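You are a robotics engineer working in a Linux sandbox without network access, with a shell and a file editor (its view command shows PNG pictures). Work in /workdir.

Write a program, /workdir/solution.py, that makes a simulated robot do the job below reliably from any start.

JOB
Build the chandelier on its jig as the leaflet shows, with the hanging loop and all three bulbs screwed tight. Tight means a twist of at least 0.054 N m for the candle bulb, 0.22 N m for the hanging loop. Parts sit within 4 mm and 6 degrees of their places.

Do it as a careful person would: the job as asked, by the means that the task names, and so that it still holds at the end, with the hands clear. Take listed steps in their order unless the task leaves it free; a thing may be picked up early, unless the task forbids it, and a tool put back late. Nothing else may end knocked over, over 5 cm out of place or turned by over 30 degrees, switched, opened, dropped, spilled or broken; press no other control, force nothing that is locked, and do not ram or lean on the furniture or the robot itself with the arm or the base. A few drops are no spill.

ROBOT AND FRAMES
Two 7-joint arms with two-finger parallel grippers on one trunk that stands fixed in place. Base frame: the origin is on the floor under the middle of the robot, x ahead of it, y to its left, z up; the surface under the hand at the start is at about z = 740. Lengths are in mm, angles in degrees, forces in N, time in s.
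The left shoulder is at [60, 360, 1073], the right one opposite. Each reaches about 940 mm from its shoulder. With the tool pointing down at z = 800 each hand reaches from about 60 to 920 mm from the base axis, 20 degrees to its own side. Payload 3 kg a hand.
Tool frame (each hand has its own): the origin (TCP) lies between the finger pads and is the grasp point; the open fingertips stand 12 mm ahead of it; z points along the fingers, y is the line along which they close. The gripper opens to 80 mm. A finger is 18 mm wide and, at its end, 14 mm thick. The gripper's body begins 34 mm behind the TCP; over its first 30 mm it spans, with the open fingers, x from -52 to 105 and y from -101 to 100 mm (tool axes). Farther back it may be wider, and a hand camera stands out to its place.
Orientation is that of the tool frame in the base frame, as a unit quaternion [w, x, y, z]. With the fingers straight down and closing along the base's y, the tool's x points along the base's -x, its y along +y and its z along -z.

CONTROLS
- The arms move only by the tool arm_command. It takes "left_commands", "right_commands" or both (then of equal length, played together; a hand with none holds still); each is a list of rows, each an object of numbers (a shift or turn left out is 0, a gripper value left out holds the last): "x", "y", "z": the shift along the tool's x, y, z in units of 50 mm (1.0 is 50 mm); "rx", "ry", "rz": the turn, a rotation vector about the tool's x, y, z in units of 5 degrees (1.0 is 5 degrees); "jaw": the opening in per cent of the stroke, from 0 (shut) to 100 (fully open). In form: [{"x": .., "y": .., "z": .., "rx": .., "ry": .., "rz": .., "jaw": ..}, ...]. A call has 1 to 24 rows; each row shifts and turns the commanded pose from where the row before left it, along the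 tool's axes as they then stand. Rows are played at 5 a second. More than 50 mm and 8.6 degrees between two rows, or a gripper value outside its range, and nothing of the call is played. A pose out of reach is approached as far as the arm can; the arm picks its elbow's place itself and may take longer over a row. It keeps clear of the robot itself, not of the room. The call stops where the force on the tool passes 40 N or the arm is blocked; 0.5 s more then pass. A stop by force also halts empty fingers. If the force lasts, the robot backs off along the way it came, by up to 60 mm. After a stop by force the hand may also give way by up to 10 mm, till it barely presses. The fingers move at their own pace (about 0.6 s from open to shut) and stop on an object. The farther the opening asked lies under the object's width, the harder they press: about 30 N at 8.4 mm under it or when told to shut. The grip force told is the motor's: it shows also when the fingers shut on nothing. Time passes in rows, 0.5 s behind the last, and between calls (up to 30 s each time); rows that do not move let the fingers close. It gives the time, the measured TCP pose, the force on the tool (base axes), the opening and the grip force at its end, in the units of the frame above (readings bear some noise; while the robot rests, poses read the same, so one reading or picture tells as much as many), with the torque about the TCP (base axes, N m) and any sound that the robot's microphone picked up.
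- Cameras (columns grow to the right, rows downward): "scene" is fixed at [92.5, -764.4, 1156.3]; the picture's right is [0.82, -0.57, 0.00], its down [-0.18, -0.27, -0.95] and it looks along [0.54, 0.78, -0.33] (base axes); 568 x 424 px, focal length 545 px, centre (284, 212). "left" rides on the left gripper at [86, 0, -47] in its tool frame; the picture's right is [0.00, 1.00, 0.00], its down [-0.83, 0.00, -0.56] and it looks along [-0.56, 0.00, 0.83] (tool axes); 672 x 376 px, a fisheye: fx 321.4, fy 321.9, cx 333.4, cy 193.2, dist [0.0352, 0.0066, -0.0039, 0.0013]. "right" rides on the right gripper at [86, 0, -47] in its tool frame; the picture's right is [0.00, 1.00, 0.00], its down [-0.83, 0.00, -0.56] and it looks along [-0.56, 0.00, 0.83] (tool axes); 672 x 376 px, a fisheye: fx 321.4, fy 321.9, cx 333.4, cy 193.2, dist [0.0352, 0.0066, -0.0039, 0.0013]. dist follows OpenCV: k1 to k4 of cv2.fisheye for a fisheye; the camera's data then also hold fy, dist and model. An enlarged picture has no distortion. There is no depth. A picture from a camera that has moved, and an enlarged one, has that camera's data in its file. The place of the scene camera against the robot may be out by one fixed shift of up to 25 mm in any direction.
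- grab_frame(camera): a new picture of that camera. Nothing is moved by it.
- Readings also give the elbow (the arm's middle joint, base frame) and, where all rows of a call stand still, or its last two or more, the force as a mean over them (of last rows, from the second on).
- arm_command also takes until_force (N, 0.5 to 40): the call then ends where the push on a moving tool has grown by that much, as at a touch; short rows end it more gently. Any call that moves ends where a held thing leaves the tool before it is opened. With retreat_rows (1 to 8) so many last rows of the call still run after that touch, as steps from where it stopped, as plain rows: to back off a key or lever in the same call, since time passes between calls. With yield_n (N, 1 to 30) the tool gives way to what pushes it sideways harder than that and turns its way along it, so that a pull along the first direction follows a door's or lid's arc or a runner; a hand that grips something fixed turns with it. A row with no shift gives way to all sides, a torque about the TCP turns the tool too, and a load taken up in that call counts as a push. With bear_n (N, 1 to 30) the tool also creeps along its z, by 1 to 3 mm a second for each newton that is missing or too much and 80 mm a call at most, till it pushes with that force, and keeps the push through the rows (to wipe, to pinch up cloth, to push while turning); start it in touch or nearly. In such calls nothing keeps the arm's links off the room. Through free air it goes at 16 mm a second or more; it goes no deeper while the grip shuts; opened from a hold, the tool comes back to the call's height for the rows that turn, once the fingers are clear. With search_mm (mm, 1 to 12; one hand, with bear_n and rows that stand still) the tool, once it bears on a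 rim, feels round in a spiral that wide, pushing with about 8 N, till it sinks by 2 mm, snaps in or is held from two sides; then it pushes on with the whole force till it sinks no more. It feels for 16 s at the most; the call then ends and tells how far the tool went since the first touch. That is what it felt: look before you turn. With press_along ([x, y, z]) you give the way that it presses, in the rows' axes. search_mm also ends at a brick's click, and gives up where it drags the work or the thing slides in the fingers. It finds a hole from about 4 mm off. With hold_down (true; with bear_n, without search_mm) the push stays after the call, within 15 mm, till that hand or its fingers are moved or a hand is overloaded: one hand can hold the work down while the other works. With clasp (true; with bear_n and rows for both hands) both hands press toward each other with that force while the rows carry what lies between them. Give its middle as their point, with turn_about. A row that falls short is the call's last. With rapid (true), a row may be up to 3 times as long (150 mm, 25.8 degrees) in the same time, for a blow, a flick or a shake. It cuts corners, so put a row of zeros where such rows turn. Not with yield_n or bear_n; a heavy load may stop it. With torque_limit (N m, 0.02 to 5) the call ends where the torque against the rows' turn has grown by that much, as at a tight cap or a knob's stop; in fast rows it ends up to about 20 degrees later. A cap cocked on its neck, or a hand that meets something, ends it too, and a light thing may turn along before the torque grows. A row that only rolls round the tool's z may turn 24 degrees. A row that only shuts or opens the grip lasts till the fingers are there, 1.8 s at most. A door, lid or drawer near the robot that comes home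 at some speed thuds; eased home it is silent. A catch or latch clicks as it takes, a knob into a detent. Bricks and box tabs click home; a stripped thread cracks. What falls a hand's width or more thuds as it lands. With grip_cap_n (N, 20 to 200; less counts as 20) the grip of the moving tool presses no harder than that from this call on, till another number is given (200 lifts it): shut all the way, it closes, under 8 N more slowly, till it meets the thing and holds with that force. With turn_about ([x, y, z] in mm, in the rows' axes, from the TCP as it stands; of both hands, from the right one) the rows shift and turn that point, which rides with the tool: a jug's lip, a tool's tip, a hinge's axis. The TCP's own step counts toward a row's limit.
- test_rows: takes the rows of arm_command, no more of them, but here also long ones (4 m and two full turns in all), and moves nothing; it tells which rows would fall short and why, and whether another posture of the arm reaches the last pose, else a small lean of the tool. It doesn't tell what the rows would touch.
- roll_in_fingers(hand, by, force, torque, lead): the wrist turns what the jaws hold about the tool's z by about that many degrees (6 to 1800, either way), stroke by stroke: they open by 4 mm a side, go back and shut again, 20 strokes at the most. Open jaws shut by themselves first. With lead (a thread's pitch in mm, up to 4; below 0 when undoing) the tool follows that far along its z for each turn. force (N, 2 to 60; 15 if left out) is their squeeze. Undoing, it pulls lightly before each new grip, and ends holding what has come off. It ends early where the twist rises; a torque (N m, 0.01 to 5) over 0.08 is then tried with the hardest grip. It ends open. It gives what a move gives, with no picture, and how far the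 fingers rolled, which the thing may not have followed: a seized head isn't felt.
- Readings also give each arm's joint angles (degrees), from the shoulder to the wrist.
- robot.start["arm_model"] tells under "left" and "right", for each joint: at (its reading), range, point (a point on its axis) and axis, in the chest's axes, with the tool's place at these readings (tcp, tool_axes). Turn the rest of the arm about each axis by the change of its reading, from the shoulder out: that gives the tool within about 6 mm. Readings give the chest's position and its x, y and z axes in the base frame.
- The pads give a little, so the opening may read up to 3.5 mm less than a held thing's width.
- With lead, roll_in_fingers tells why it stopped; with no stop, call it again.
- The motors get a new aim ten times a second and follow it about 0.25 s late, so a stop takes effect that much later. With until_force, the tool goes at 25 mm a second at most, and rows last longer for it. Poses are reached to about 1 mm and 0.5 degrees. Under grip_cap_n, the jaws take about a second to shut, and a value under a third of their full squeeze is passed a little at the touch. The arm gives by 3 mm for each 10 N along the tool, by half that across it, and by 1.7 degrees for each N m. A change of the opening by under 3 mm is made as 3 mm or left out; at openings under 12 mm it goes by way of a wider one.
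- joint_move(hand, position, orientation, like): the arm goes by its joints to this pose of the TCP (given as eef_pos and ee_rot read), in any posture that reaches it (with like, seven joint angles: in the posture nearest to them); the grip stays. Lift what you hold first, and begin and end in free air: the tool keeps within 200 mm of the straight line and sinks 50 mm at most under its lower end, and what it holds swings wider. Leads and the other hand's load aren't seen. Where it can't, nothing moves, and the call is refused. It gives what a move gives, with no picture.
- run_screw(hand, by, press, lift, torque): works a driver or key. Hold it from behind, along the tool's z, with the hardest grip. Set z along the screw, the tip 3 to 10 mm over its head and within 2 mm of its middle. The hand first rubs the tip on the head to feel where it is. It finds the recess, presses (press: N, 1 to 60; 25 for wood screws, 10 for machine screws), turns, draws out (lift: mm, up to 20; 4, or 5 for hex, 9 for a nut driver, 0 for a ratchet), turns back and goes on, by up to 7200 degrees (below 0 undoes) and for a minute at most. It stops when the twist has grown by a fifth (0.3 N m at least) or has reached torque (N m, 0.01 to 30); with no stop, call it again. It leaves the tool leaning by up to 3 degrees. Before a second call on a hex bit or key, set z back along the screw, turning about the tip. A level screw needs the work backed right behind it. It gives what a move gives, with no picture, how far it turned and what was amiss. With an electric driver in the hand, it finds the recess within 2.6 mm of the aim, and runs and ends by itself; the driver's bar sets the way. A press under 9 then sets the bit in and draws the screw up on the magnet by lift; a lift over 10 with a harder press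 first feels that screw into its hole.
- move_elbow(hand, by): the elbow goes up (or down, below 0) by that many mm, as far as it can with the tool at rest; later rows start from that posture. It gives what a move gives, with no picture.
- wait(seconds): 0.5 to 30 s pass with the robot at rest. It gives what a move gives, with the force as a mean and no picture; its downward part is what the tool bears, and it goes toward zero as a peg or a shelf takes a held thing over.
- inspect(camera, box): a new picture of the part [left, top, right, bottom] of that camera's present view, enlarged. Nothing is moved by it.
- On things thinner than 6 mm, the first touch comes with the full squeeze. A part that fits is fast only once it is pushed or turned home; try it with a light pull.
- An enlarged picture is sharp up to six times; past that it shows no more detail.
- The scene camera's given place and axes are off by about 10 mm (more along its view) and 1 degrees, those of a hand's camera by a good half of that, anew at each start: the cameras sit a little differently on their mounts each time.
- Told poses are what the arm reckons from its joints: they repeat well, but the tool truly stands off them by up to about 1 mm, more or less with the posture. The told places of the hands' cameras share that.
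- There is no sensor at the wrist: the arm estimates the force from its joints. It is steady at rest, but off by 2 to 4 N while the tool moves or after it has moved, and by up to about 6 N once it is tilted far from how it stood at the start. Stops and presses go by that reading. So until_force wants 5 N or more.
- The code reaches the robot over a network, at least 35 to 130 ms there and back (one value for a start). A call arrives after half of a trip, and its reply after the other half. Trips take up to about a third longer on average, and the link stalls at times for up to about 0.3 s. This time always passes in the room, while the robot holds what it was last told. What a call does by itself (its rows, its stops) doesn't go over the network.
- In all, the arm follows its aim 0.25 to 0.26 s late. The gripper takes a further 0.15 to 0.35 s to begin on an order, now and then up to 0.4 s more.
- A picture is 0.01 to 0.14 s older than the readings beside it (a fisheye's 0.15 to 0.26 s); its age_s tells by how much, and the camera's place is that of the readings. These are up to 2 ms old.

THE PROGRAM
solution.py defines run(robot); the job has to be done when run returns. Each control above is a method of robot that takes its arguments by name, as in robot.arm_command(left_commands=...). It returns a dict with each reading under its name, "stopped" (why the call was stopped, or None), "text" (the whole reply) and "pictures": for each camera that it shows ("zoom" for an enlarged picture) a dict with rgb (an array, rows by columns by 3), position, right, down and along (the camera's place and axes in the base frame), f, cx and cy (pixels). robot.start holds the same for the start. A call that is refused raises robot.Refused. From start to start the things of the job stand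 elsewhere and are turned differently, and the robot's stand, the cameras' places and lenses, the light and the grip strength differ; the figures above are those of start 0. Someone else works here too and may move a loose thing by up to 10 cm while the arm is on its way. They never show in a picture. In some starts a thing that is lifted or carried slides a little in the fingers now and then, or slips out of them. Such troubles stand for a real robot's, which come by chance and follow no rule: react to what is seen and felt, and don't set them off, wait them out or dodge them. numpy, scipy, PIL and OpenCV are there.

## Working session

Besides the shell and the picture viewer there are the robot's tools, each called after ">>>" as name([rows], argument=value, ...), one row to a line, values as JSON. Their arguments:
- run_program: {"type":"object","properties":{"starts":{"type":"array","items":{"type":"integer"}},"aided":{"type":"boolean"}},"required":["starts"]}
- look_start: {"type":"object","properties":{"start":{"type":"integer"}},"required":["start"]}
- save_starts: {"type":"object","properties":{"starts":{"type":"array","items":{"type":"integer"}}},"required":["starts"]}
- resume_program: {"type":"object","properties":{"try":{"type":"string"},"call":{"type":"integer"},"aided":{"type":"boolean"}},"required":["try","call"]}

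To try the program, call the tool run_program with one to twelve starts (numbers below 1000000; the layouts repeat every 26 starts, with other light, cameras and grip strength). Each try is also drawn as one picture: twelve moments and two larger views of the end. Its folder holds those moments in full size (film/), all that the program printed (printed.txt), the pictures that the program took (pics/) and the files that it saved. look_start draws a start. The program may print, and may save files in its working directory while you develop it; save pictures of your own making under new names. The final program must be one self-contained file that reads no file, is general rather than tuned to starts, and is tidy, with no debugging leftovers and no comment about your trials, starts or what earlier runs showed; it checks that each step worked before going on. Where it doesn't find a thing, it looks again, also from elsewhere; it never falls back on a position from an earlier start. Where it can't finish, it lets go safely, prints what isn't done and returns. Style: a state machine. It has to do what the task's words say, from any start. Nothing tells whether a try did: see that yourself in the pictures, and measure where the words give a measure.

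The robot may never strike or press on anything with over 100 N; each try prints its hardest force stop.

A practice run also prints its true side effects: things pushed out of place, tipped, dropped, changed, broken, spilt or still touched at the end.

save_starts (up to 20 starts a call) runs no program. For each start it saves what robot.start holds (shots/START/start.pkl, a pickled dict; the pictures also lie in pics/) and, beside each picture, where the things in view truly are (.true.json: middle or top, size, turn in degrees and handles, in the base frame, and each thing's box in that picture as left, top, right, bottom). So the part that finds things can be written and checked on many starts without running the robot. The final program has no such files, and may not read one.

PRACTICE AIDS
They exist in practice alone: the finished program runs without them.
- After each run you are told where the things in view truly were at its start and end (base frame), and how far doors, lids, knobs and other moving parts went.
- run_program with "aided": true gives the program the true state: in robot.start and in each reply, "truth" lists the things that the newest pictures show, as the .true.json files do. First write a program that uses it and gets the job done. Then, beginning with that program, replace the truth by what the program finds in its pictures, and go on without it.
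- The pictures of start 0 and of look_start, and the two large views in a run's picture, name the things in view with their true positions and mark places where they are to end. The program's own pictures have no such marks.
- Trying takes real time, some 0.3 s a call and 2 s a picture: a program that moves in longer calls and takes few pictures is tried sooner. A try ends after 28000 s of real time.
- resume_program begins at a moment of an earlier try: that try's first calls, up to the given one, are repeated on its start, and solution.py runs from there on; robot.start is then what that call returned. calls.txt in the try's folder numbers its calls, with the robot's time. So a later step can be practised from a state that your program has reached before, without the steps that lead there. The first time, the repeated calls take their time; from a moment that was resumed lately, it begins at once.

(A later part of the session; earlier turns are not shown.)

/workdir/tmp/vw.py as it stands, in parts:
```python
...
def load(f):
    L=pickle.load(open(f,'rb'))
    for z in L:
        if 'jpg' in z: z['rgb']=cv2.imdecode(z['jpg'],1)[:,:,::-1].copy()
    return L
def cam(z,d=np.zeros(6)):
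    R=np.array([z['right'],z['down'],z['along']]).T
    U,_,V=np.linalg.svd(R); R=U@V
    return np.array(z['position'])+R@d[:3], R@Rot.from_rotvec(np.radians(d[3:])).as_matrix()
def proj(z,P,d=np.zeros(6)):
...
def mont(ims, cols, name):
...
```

View /workdir/tmp/a.png

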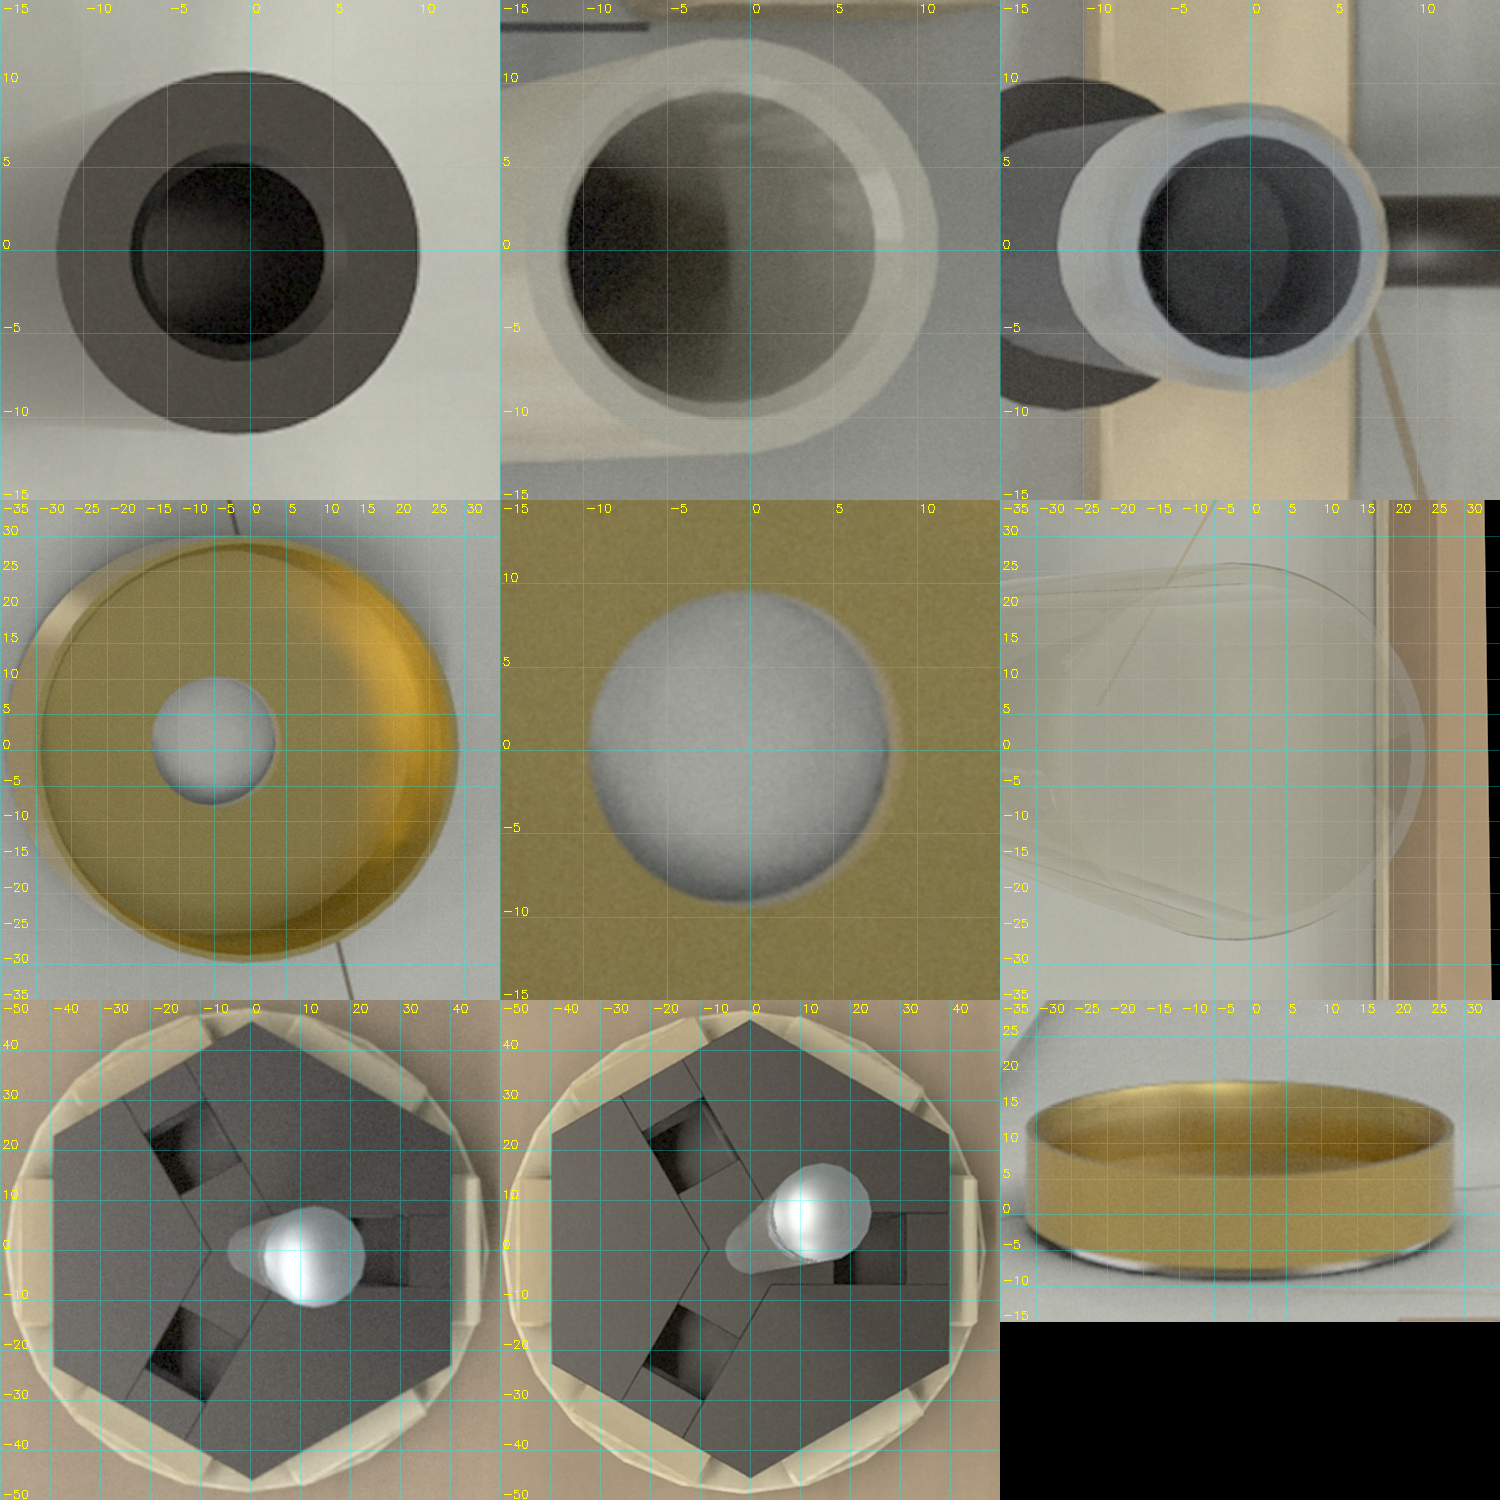

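View /workdir/tmp/b.png

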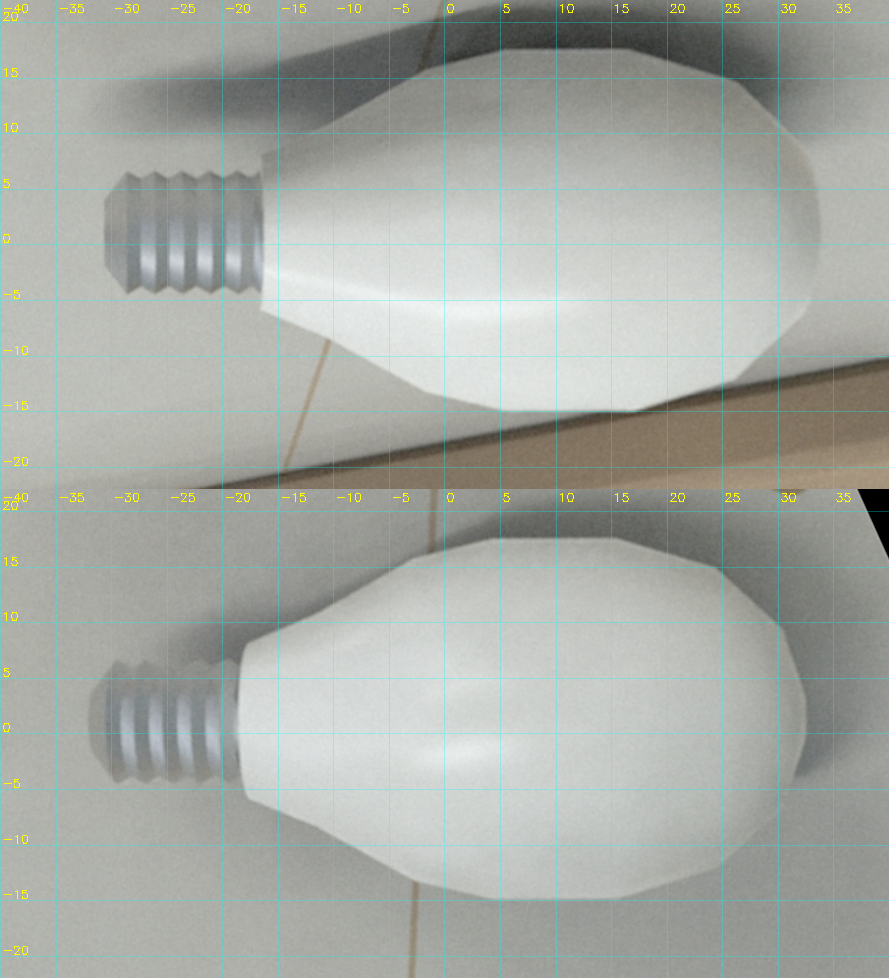

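```bash
mkdir -p /workdir/src; cd /workdir/src; cat > a_geometry.py <<'E'
"""Builds the three-light chandelier on its jig, in the order of the leaflet.

Lengths are in mm, angles in degrees, forces in N. Parts are found and measured with the hand
cameras, by fitting the outlines of their known shapes to the pictures.
"""
import math
from collections import namedtuple

import cv2
import numpy as np
from scipy import ndimage
from scipy.optimize import least_squares
from scipy.spatial.transform import Rotation

UP = np.array([0.0, 0.0, 1.0])
HANDS = ("left", "right")


class StepFailed(Exception):
    """A step did not work; it may be tried again."""


class CannotFinish(Exception):
    """The job cannot go on."""


# ---------------------------------------------------------------------------------------------
# Geometry
# ---------------------------------------------------------------------------------------------

def vec(*values):
    return np.array(values, float)


def unit(v):
    v = np.asarray(v, float)
    return v / np.maximum(np.linalg.norm(v, axis=-1, keepdims=True), 1e-9)


def turn(rotvec):
    return Rotation.from_rotvec(rotvec, degrees=True).as_matrix()


def turn_of(matrix):
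    return Rotation.from_matrix(matrix).as_rotvec(degrees=True)


def rot_x(angle):
    return turn([angle, 0, 0])


def rot_y(angle):
    return turn([0, angle, 0])


def rot_z(angle):
    return turn([0, 0, angle])


def heading(angle):
    return vec(math.cos(math.radians(angle)), math.sin(math.radians(angle)), 0)


def bearing(v):
    return math.degrees(math.atan2(v[1], v[0]))


def wrap(angle, period=360.0):
    return (angle + period / 2) % period - period / 2


def angle_between(a, b):
    return math.degrees(math.acos(np.clip(unit(a) @ unit(b), -1, 1)))


def aligning(a, b):
    """The least turn that takes direction a to direction b."""
    return turn(unit(np.cross(a, b)) * angle_between(a, b))


def flat_distance(a, b):
    return math.hypot(a[0] - b[0], a[1] - b[1])


class Pose:
    """A place and an orientation; `a * b` chains two poses, `a(points)` maps points."""

    def __init__(self, p=(0, 0, 0), R=None):
        self.p = np.array(p, float)
        self.R = np.eye(3) if R is None else np.array(R, float)

    def __mul__(self, other):
        return Pose(self(other.p), self.R @ other.R)

    def __call__(self, points):
        return np.asarray(points, float) @ self.R.T + self.p

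    def inverse(self):
        return Pose(-self.R.T @ self.p, self.R.T)

    def shifted(self, by):
        return Pose(self.p + by, self.R)

    def turned(self, R, about):
        return Pose(about + R @ (self.p - about), R @ self.R)

    @property
    def axis(self):
        return self.R[:, 2]


def small_pose(six):
    return Pose(six[:3], turn(six[3:]))


def tool_rotation(azimuth, tilt=0.0):
    """Fingers down, the camera's side toward `azimuth` and raised by `tilt`."""
    return rot_z(azimuth) @ np.diag([1.0, -1.0, -1.0]) @ rot_y(tilt)


E
cat > b_shapes.py <<'E'
# ---------------------------------------------------------------------------------------------
# Shapes
# ---------------------------------------------------------------------------------------------

def dotted(a, b, spacing):
    count = max(1, round(np.linalg.norm(b - a) / spacing))
    points = a + np.outer((np.arange(count) + 0.5) / count, b - a)
    return points, np.tile(unit(b - a), (count, 1))


class Lathe:
    """A solid of revolution about z; its (radius, z) profile runs counter-clockwise."""
    CELL = 0.2

    def __init__(self, profile, creases=(), pose=None):
        self.profile = np.array(profile, float)
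        self.creases = creases
        self.pose = pose or Pose()
        self.low = self.profile[:, 1].min() - 1
        cells = (self.profile - [0, self.low]) / self.CELL
        mask = np.zeros(cells.max(0).astype(int)[::-1] + 8, np.uint8)
        cv2.fillPoly(mask, [np.round(cells).astype(np.int32)], 1)
        self.mask = cv2.erode(mask, np.ones((5, 5), np.uint8)) > 0
        step = np.roll(self.profile, -1, 0) - self.profile
        self.normals = unit(np.c_[step[:, 1], -step[:, 0]])

    def contains(self, points):
        row = ((points[..., 2] - self.low) / self.CELL + 0.5).astype(int)
        col = (np.hypot(points[..., 0], points[..., 1]) / self.CELL + 0.5).astype(int)
        rows, cols = self.mask.shape
        return self.mask[np.clip(row, 0, rows - 1), np.clip(col, 0, cols - 1)]

    def outline(self, eye, spacing):
        """Points and tangents of the limbs and creases that face `eye`."""
        found = []
        reach, toward = math.hypot(eye[0], eye[1]), math.atan2(eye[1], eye[0])
        for i, (r, z) in enumerate(self.profile):
            r_next, z_next = self.profile[(i + 1) % len(self.profile)]
            nr, nz = self.normals[i]
            if abs(nr) * reach > 1e-6 and r + r_next > 0:
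                cosine = (nr * r - nz * (eye[2] - z)) / (nr * reach)
                for side in (-1, 1) if abs(cosine) < 1 else ():
                    out = heading(math.degrees(toward + side * math.acos(cosine)))
                    found.append(dotted(out * r + UP * z, out * r_next + UP * z_next, spacing))
            if r > 0:
                around = np.linspace(0, 2 * np.pi, max(8, int(2 * np.pi * r / spacing)), False)
                out = np.c_[np.cos(around), np.sin(around), 0 * around]
                before, after = (n[0] * (out @ eye - r) + n[1] * (eye[2] - z) > 0
                                 for n in (self.normals[i - 1], self.normals[i]))
                out = out[before | after if i in self.creases else before ^ after]
                found.append((out * r + UP * z, np.cross(UP, out)))
        return found


class Prism:
    """A convex, counter-clockwise polygon drawn out along z."""

    def __init__(self, polygon, low, high, pose=None):
        self.polygon = np.array(polygon, float)
        self.low, self.high = low, high
        self.pose = pose or Pose()
        step = np.roll(self.polygon, -1, 0) - self.polygon
        self.normals = unit(np.c_[step[:, 1], -step[:, 0]])
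        self.offsets = (self.normals * self.polygon).sum(1)

    def contains(self, points):
        within = (points[..., :2] @ self.normals.T < self.offsets - 0.4).all(-1)
        return within & (points[..., 2] > self.low + 0.4) & (points[..., 2] < self.high - 0.4)

    def outline(self, eye, spacing):
        found = []
        facing = self.normals @ eye[:2] > self.offsets
        for i, a in enumerate(self.polygon):
            b = self.polygon[(i + 1) % len(self.polygon)]
            if facing[i] != facing[i - 1]:
                found.append(dotted(vec(*a, self.low), vec(*a, self.high), spacing))
            for z, seen in ((self.low, eye[2] < self.low), (self.high, eye[2] > self.high)):
                if seen != facing[i]:
                    found.append(dotted(vec(*a, z), vec(*b, z), spacing))
        return found


class Shape:
    """Solids joined into one part. `bare` solids only hide things and give no edges."""

    def __init__(self, *solids, bare=(), clear=False):
        self.solids, self.bare, self.clear = solids, bare, clear

    def hides(self, points):
        hidden = np.zeros(points.shape[:-1], bool)
        for solid in (*self.solids, *self.bare):
            hidden |= solid.contains(solid.pose.inverse()(points))
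        return hidden

    def outline(self, eye, spacing):
        points, tangents = [], []
        for solid in self.solids:
            for p, t in solid.outline(solid.pose.inverse()(eye), spacing):
                points.append(solid.pose(p))
                tangents.append(t @ solid.pose.R.T)
        return np.concatenate(points), np.concatenate(tangents)


def tube(inner, outer, height, creases=(3,)):
    return Lathe([(inner, 0), (outer, 0), (outer, height), (inner, height)], creases)


def rod(a, b, radius):
    a, b = np.array(a, float), np.array(b, float)
    length = np.linalg.norm(b - a)
    return Lathe([(0, 0), (radius, 0), (radius, length), (0, length)],
                 pose=Pose(a, aligning(UP, b - a)))


def block(x, y, z):
    return Prism([(x[0], y[0]), (x[1], y[0]), (x[1], y[1]), (x[0], y[1])], *z)


def torus(radius, thickness, pose):
    around = np.linspace(0, 2 * np.pi, 12, False)
    return Lathe(np.c_[radius + thickness * np.cos(around), thickness * np.sin(around)], pose=pose)


def fingers(width):
    """The two fingers in the tool's frame, as far as they hide things from the camera."""
    edge = width / 2
    across = Pose(R=[[0, 0, 1], [1, 0, 0], [0, 1, 0]])
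    sections = ([(0, -9), (14, -9), (14, 10), (0, 10)],
                [(18, -27), (26, -27), (14, -9), (8, -9)],
                [(12, -45), (26, -45), (26, -27), (12, -27)])
    solids = []
    for section in sections:
        solids.append(Prism([(edge + y, z) for y, z in section], -10.5, 10.5, across))
        solids.append(Prism([(-edge - y, z) for y, z in section[::-1]], -10.5, 10.5, across))
    return Shape(*solids)


# The jig's frame lies on the table under the stem; a part's frame lies in its foot.
SCREWS = np.array([(x, y, 11.0) for x, y in ((-53, -63), (-53, 63), (53, 63), (53, -63))])
HUB_TOP, POCKET_RADIUS, STEM_TOP = 58.0, 24.0, 213.0
ARM_SPAN, POST_TOP, POST_SEAT = 100.0, 110.0, 55.0

HEXAGON = Prism([46.19 * heading(30 + 60 * i)[:2] for i in range(6)], 28, HUB_TOP)
STEM = Lathe([(0, HUB_TOP), (5, HUB_TOP), (5, STEM_TOP - 17), (4.8, STEM_TOP - 16),
              (4.8, STEM_TOP - 0.8), (4, STEM_TOP), (0, STEM_TOP)])
POST = Lathe([(0, 42), (4, 42), (13, 50), (13, POST_SEAT), (8.5, POST_SEAT), (8.5, POST_TOP - 1),
              (7.7, POST_TOP), (6.7, POST_TOP), (6.7, POST_TOP - 12), (0, POST_TOP - 12)], (7,))
PEG = block((-ARM_SPAN - 7, -ARM_SPAN + 7), (-7, 7), (14, 48))
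ARM_BENDS = ([(0, 44), (0, 20)], [(-16, 5), (-38, 5)], [(-53, 14), (-66, 35)], [(-76, 41), (-93, 41)])

SHAPES = {
    "arm": Shape(POST, PEG, *(rod((a[0], 0, a[1]), (b[0], 0, b[1]), 4.2) for a, b in ARM_BENDS)),
    "cover": Shape(Lathe([(5.5, 0), (41, 0), (41, 1.5), (36, 6.5), (26, 11.5), (12, 14.5), (12, 30),
                          (5.5, 30)], (6, 7))),
    "column": Shape(tube(5.5, 11, 75)),
    "collar": Shape(Lathe([(6.5, 0), (10, 0), (15, 3), (18, 8), (18, 16), (15, 21), (10, 24),
                           (6.5, 24)], (7,))),
    "loop": Shape(Lathe([(5, 0), (12, 0), (12, 15), (8, 19), (0, 19), (0, 12), (5, 12)], (0,)),
                  torus(13.5, 2.5, Pose((0, 0, 33), rot_y(90)))),
    "cup": Shape(Lathe([(9.3, 0), (30, 0), (30, 14), (28.8, 14), (28.8, 2), (9.3, 2)], (2, 5))),
    "sleeve": Shape(Lathe([(9.3, 0), (12.5, 0), (12.5, 51), (10.3, 51), (9.3, 50)], (2, 4))),
    "bulb": Shape(Lathe([(0, 0), (3, 0), (5.2, 2), (5.2, 14), (7, 14), (9.5, 20), (14.2, 29), (16, 36),
                         (16, 47), (13.3, 56), (7.5, 62), (2, 64), (0, 64)])),
    "shade": Shape(Lathe([(0, 0), (27, 0), (27, 110), (0, 110)]), clear=True),
}


E
cat > c_vision.py <<'E'
# ---------------------------------------------------------------------------------------------
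# Pictures and outline fitting
# ---------------------------------------------------------------------------------------------

def sample(image, uv):
    """The picture's values at any array of (column, row) places."""
    flat = uv.reshape(-1, 2).astype(np.float32)
    padded = np.concatenate([flat, np.zeros((-len(flat) % 1024, 2), np.float32)])
    values = cv2.remap(image, padded.reshape(-1, 1024, 2), None, cv2.INTER_LINEAR,
                       borderMode=cv2.BORDER_REPLICATE)
    return values.reshape(-1, *image.shape[2:])[:len(flat)].reshape(uv.shape[:-1] + image.shape[2:])


class Lens:
    """A pinhole or fisheye camera at a pose."""

    def __init__(self, data, pose):
        self.data, self.pose = data, pose
        self.f = data["f"]
        self.size = vec(data["rgb"].shape[1], data["rgb"].shape[0])

    def project(self, points):
        local = self.pose.inverse()(points)
        off = np.maximum(np.hypot(local[..., 0], local[..., 1]), 1e-9)
        if self.data.get("model") == "fisheye":
            angle = np.arctan2(off, local[..., 2])
            scale = angle * np.polyval([*self.data["dist"][::-1], 1], angle ** 2) / off
        else:
            scale = 1 / np.maximum(local[..., 2], 1e-3)
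        focal = vec(self.f, self.data.get("fy", self.f))
        return local[..., :2] * scale[..., None] * focal + vec(self.data["cx"], self.data["cy"])

    def shows(self, uv, margin=3):
        return ((uv > margin) & (uv < self.size - 1 - margin)).all(-1)


class View(Lens):
    """A hand camera's picture, with the camera's corrected pose and the tool's pose."""

    def __init__(self, data, mount, tool, width):
        axes = np.array([data["right"], data["down"], data["along"]]).T
        self.told = Pose(data["position"], Rotation.from_matrix(axes).as_matrix())
        super().__init__(data, self.told * mount)
        self.rgb, self.tool, self.fingers = data["rgb"], tool, fingers(width)
        self.cache = {}

    def gradients(self, blur):
        """Slopes of brightness and of two colour differences, in units of a clear edge."""
        if blur not in self.cache:
            red, green, blue = np.sqrt(self.rgb.astype(np.float32) + 6).transpose(2, 0, 1)
            layers = np.dstack([(red + green + blue) / 3, 1.5 * (red + green - 2 * blue),
                                1.5 * (red - green)])
            layers = cv2.GaussianBlur(layers, (0, 0), blur)
            slopes = np.stack([cv2.Sobel(layers, cv2.CV_32F, *order, scale=1 / 8)
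                               for order in ((1, 0), (0, 1))])
            noise = np.median(np.abs(slopes[:, ::4, ::4]), axis=(0, 1, 2))
            slopes /= 6 * noise + 0.03 / blur
            self.cache[blur] = [np.ascontiguousarray(s) for s in slopes]
        return self.cache[blur]

    def edge_strength(self, uv, normals, blur):
        """How clearly an edge with these normals passes through these places (0 upward)."""
        across, down = (sample(slope, uv) for slope in self.gradients(blur))
        nx, ny = normals[..., :1], normals[..., 1:]
        over = np.linalg.norm(across * nx + down * ny, axis=-1)
        along = np.linalg.norm(across * ny - down * nx, axis=-1)
        return np.maximum(over - 1.5 * np.maximum(along - 0.4, 0), 0)


SIGHT_STEPS = np.r_[0:12:0.6, 12:60:1.2, 60:150:3.0]
Fit = namedtuple("Fit", "pose score")


def visible_outline(shape, pose, view, others=(), spacing=1.0):
    """Outline points that the view shows, in the shape's frame, and their picture normals."""
    points, tangents = shape.outline(pose.inverse()(view.pose.p), spacing)
    world = pose(points)
    uv = view.project(world)
    keep = view.shows(uv, 6)
    sight = world[:, None] + unit(view.pose.p - world)[:, None] * SIGHT_STEPS[:, None]
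    for other, at in ((shape, pose), *others):
        if not other.clear and keep.any():
            keep[keep] = ~other.hides(at.inverse()(sight[keep])).any(1)
    near_hand = view.pose.p + unit(world - view.pose.p)[:, None] * np.arange(70, 135, 2.0)[:, None]
    nearer = np.arange(70, 135, 2.0) < np.linalg.norm(world - view.pose.p, axis=1)[:, None] + 2
    keep &= ~(view.fingers.hides(view.tool.inverse()(near_hand)) & nearer).any(1)
    along = unit(view.project(pose(points + 0.1 * tangents)) - uv)
    return points[keep], np.c_[along[keep, 1], -along[keep, 0]]


def best_shift(view, uv, normals, reach):
    """The shift in the picture, up to `reach` pixels, that lays the outline on most edges."""
    step = 1.5 if reach < 14 else 3.0 if reach < 60 else 4.5
    line = np.arange(-math.ceil(reach / step), math.ceil(reach / step) + 1) * step
    shifts = np.stack(np.meshgrid(line, line), -1).reshape(-1, 2)
    shifts = shifts[np.hypot(*shifts.T) <= reach + step]
    some = slice(None, None, max(1, len(uv) // 130))
    strength = view.edge_strength(uv[some] + shifts[:, None], normals[some], step * 0.7)
    score = (strength / (strength + 1.5)).mean(1)
    return shifts[np.argmax(score * (1 - 0.15 * (np.hypot(*shifts.T) / reach) ** 2))]


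def nearest_edges(view, uv, normals, reach):
    """For each outline point the distance along its normal to the best edge, and its weight."""
    blur = 1.2 if reach < 6 else 2.1
    offsets = np.arange(-reach, reach + 0.1, 0.5)
    places = uv[:, None] + normals[:, None] * offsets[:, None]
    strength = view.edge_strength(places, normals[:, None], blur)
    peak = (strength[:, 1:-1] >= strength[:, :-2]) & (strength[:, 1:-1] > strength[:, 2:])
    merit = peak * strength[:, 1:-1] / (strength[:, 1:-1] + 1.5)
    best = np.argmax(merit * np.exp(-0.7 * (offsets[1:-1] / reach) ** 2), axis=1)
    rows = np.arange(len(uv))
    left, middle, right = (strength[rows, best + i] for i in range(3))
    between = 0.25 * (left - right) / np.minimum(left - 2 * middle + right, -1e-6)
    weight = peak[rows, best] * middle ** 2 / (middle ** 2 + 1.0)
    return offsets[best + 1] + np.clip(between, -0.5, 0.5), weight


def fit_shape(shape, views, guess, spread, frame=None, others=(), search=0.0):
    """Moves `guess` until the shape's outline lies on the edges in the views.

    `spread` holds the expected errors: shifts along and turns about the axes of `frame`.
    `search` is how far off (mm) the guess may be in the first view. The score is the share of
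    the outline that found an edge.
    """
    frame = frame or Pose(guess.p)
    spread = np.maximum(np.array(spread, float), 1e-3)
    local = frame.inverse() * guess
    change = np.zeros(6)

    def pose_at(six):
        return frame * small_pose(six) * local

    def slopes(view, points):
        uv = view.project(pose_at(change)(points))
        return uv, np.stack([(view.project(pose_at(change + 0.01 * e)(points)) - uv) / 0.01
                             for e in np.eye(6)], -1)

    def solve(rows, targets, weights):
        normal = rows.T @ (rows * weights[:, None]) + np.diag(spread ** -2.0)
        return np.linalg.solve(normal, rows.T @ (targets * weights) - change / spread ** 2)

    def outlines():
        seen = []
        for view in views:
            pixel = np.linalg.norm(view.pose.p - guess.p) / view.f
            points, normals = visible_outline(shape, pose_at(change), view, others,
                                              max(0.7, 2.5 * pixel))
            if len(points) >= 12:
                seen.append((view, points, normals, pixel))
        return seen

    if search:
        for view, points, normals, pixel in outlines()[:1]:
            uv, slope = slopes(view, points)
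            shift = best_shift(view, uv, normals, search / pixel)
            change += solve(slope.mean(0), shift, np.ones(2))
    score = 0.0
    for round_, reach in enumerate((9, 7, 5, 4, 3, 3, 2.5)):
        if round_ in (0, 2, 5):
            seen = outlines()
        if not seen:
            return Fit(guess, 0.0)
        rows, gaps, weights = [], [], []
        for view, points, normals, pixel in seen:
            uv, slope = slopes(view, points)
            gap, weight = nearest_edges(view, uv, normals, reach if pixel < 0.6 else 2 + reach / 5)
            rows.append(np.einsum("nij,ni->nj", slope, normals))
            gaps.append(gap)
            weights.append(weight)
        rows, gaps, weights = (np.concatenate(x) for x in (rows, gaps, weights))
        step = np.zeros(6)
        for _ in range(4):
            agree = 1 / (1 + ((gaps - rows @ step) / (0.35 * reach)) ** 2)
            step = solve(rows, gaps, 0.1 * weights * agree ** 2)
        change += step
        score = float(np.mean(weights * np.exp(-0.5 * ((gaps - rows @ step) / 1.3) ** 2)))
    return Fit(pose_at(change), score)


E
cd ../tmp; cat > lib.py <<'E'
import glob,pickle,time
exec(''.join(open(f).read() for f in sorted(glob.glob('/workdir/src/[a-y]_*.py'))))
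np.set_printoptions(suppress=True,precision=2,linewidth=180)
from vw import load,mont
def mkview(z,cal=None):
    m=small_pose(np.zeros(6) if cal is None else cal[z['hand']])
    return View(z,m,Pose(*z['tool']),z['width'])
def overlay(v,items,size=None,gamma=0.7):
    im=(255*(v.rgb/255.)**gamma).astype(np.uint8)
    s=(size or im.shape[1])/im.shape[1]
    im=cv2.resize(im,None,fx=s,fy=s,interpolation=cv2.INTER_AREA if s<1 else cv2.INTER_CUBIC)
    for it in items:
        shape,pose=it[:2]
        pts,n=visible_outline(shape,pose,v,it[2] if len(it)>2 else (),1.5)
        for u in (v.project(pose(pts))+0.5)*s-0.5: cv2.circle(im,(int(round(u[0])),int(round(u[1]))),0,(255,0,255),-1); cv2.circle(im,(int(round(u[0]))+1,int(round(u[1]))),0,(255,0,255),-1)
    return im
def label(im,t): 
    im=np.ascontiguousarray(im); cv2.putText(im,t,(3,14),0,0.5,(255,255,0),1); return im
E
cat > t1.py <<'E'
from lib import *
c=pickle.load(open('cal0.pkl','rb'))
L=[z for z in load('../runs/009_start0/log.pkl') if z['name']!='frame']
P={0:(676,-363),7:(676,-363),1:(374,-183),10:(374,-183),2:(450,-208),11:(450,-208),3:(614,-80),12:(614,-80),16:(559,208),23:(559,208),17:(712,140),26:(712,140),14:0,20:0,25:0,27:0}
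ims=[]
for i,p in P.items():
    z=L[i]; v=mkview(z,c); n=z['name']; t=time.time()
    if n=='bulb':
        R=rot_z(64)@rot_y(90); g=Pose(vec(419,96,756)-R[:,2]*32,R); f=fit_shape(SHAPES[n],[v],g,[5,5,3,5,5,5],search=8)
    elif n=='post':
        n='arm'; g=Pose((570,260,748),rot_z(180)); f=fit_shape(SHAPES[n],[v],g,[5,5,3,0,0,2],search=8)
    else:
        g=Pose((*p,740)); f=fit_shape(SHAPES[n],[v],g,[5,5,3,0,0,0],search=8)
    print(i,n,z['hand'],f.pose.p-g.p,turn_of(f.pose.R@g.R.T),'%.2f'%f.score,'%.2fs'%(time.time()-t))
    ims.append(label(overlay(v,[(SHAPES[n],f.pose)],450),'%d %.2f'%(i,f.score)))
mont(ims,4,'a.png')
E
python3 t1.py
```

```text
0 cover right [ 2.09  2.63 -2.44] [-0. -0.  0.] 0.69 0.22s
7 cover right [ 0.34  0.22 -1.96] [ 0.  0. -0.] 0.64 0.12s
1 column right [-1.24  4.09 -2.45] [ 0. -0.  0.] 0.72 0.10s
10 column right [-0.19 -0.05 -2.2 ] [0. 0. 0.] 0.66 0.11s
2 shade right [ 0.42  1.38 -1.53] [-0.  0. -0.] 0.71 0.11s
11 shade right [ 0.55 -0.55 -1.43] [ 0. -0.  0.] 0.67 0.11s
3 collar right [ 0.19  1.58 -1.71] [0. 0. 0.] 0.64 0.12s
12 collar right [-0.36 -0.41 -2.82] [-0.  0.  0.] 0.59 0.11s
16 sleeve left [-1.11  1.49 -0.81] [0. 0. 0.] 0.80 0.11s
23 sleeve left [-1.89  0.37 -0.45] [0. 0. 0.] 0.73 0.15s
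17 cup left [ 4.86  1.39 -2.89] [0. 0. 0.] 0.70 0.18s
26 cup left [-0.78 -0.03 -2.06] [0. 0. 0.] 0.59 0.16s
14 bulb left [-2.62  1.68 -0.45] [ 0.9  -0.46  1.29] 0.59 0.13s
20 bulb left [-1.48  0.8  -0.8 ] [ 3.17 -1.44  2.01] 0.70 0.12s
25 bulb left [-1.    3.64  1.23] [-0.22  0.09  0.41] 0.70 0.10s
27 arm left [-1.67  0.25  0.74] [-0.    0.    0.21] 0.43 0.16s
```

View /workdir/tmp/a.png

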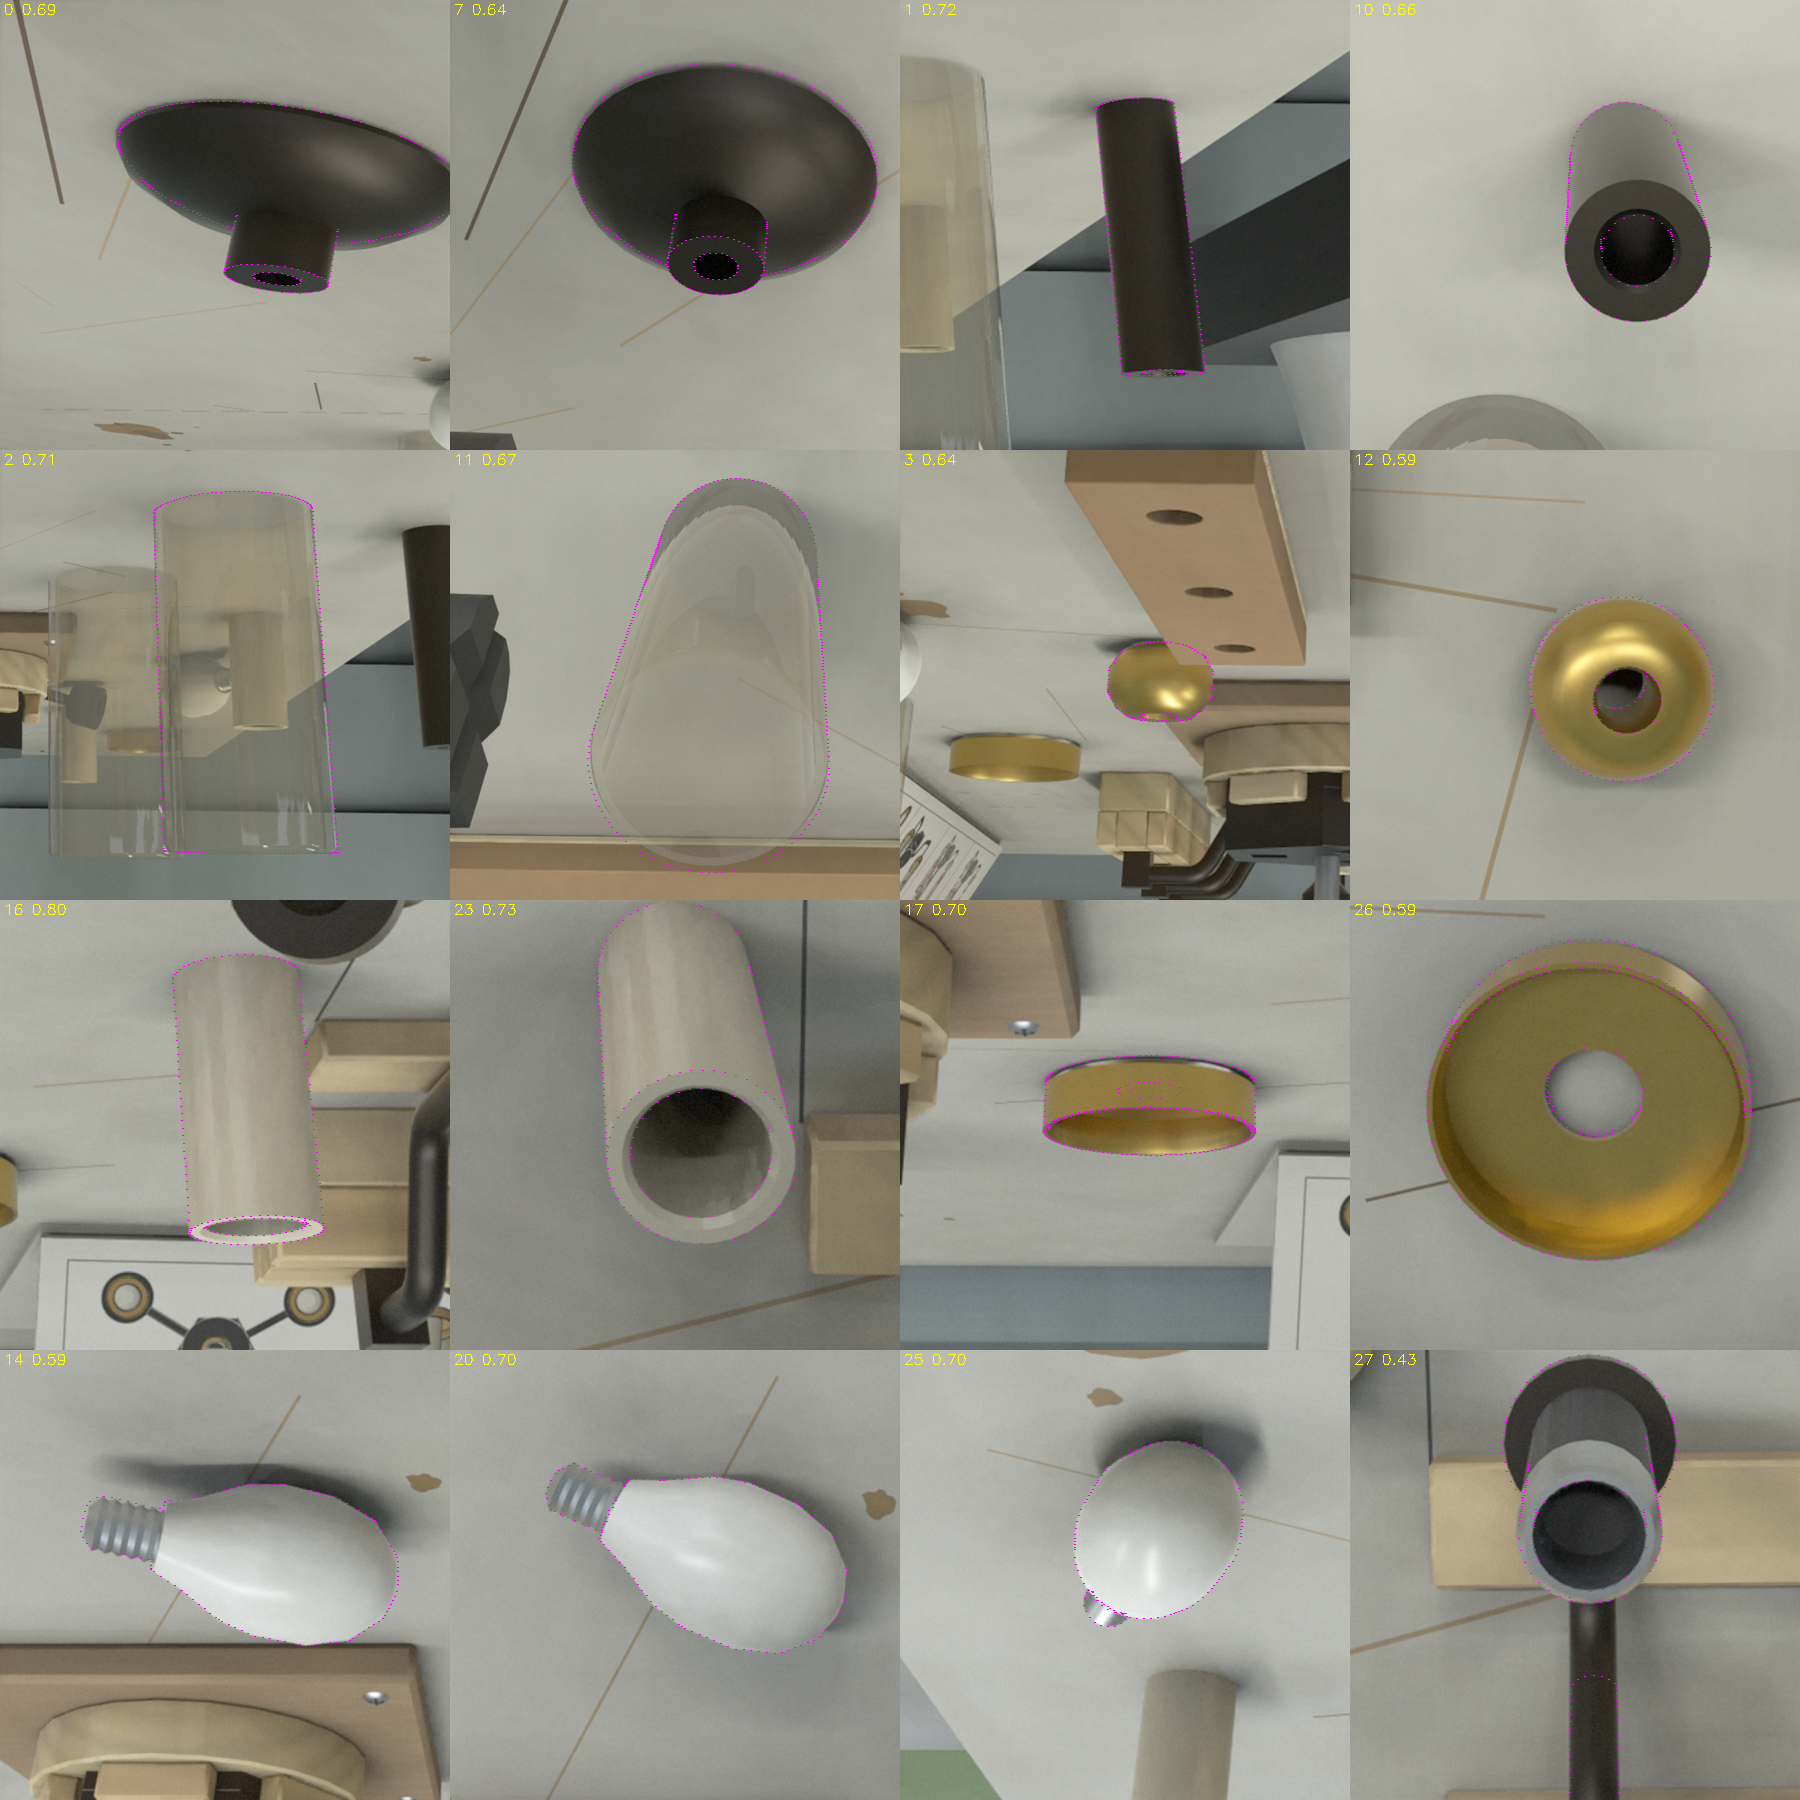

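```bash
cd /workdir; ls src tmp runs; wc -l src/*
```

```text
runs:
002_start1
004_start0
005_start0
006_start0
007_start0
007_start13
007_start21
008_start0
008_start10
009_start0

src:
a_geometry.py
b_shapes.py
c_vision.py

tmp:
a.png
b.png
base.py
c.png
cal0.pkl
cal1.py
cal2.py
g1.py
g2.py
grid.py
lib.py
m.py
mont.py
scenes.png
stats.py
t1.py
vw.py
  120 src/a_geometry.py
  167 src/b_shapes.py
  180 src/c_vision.py
  467 total
```

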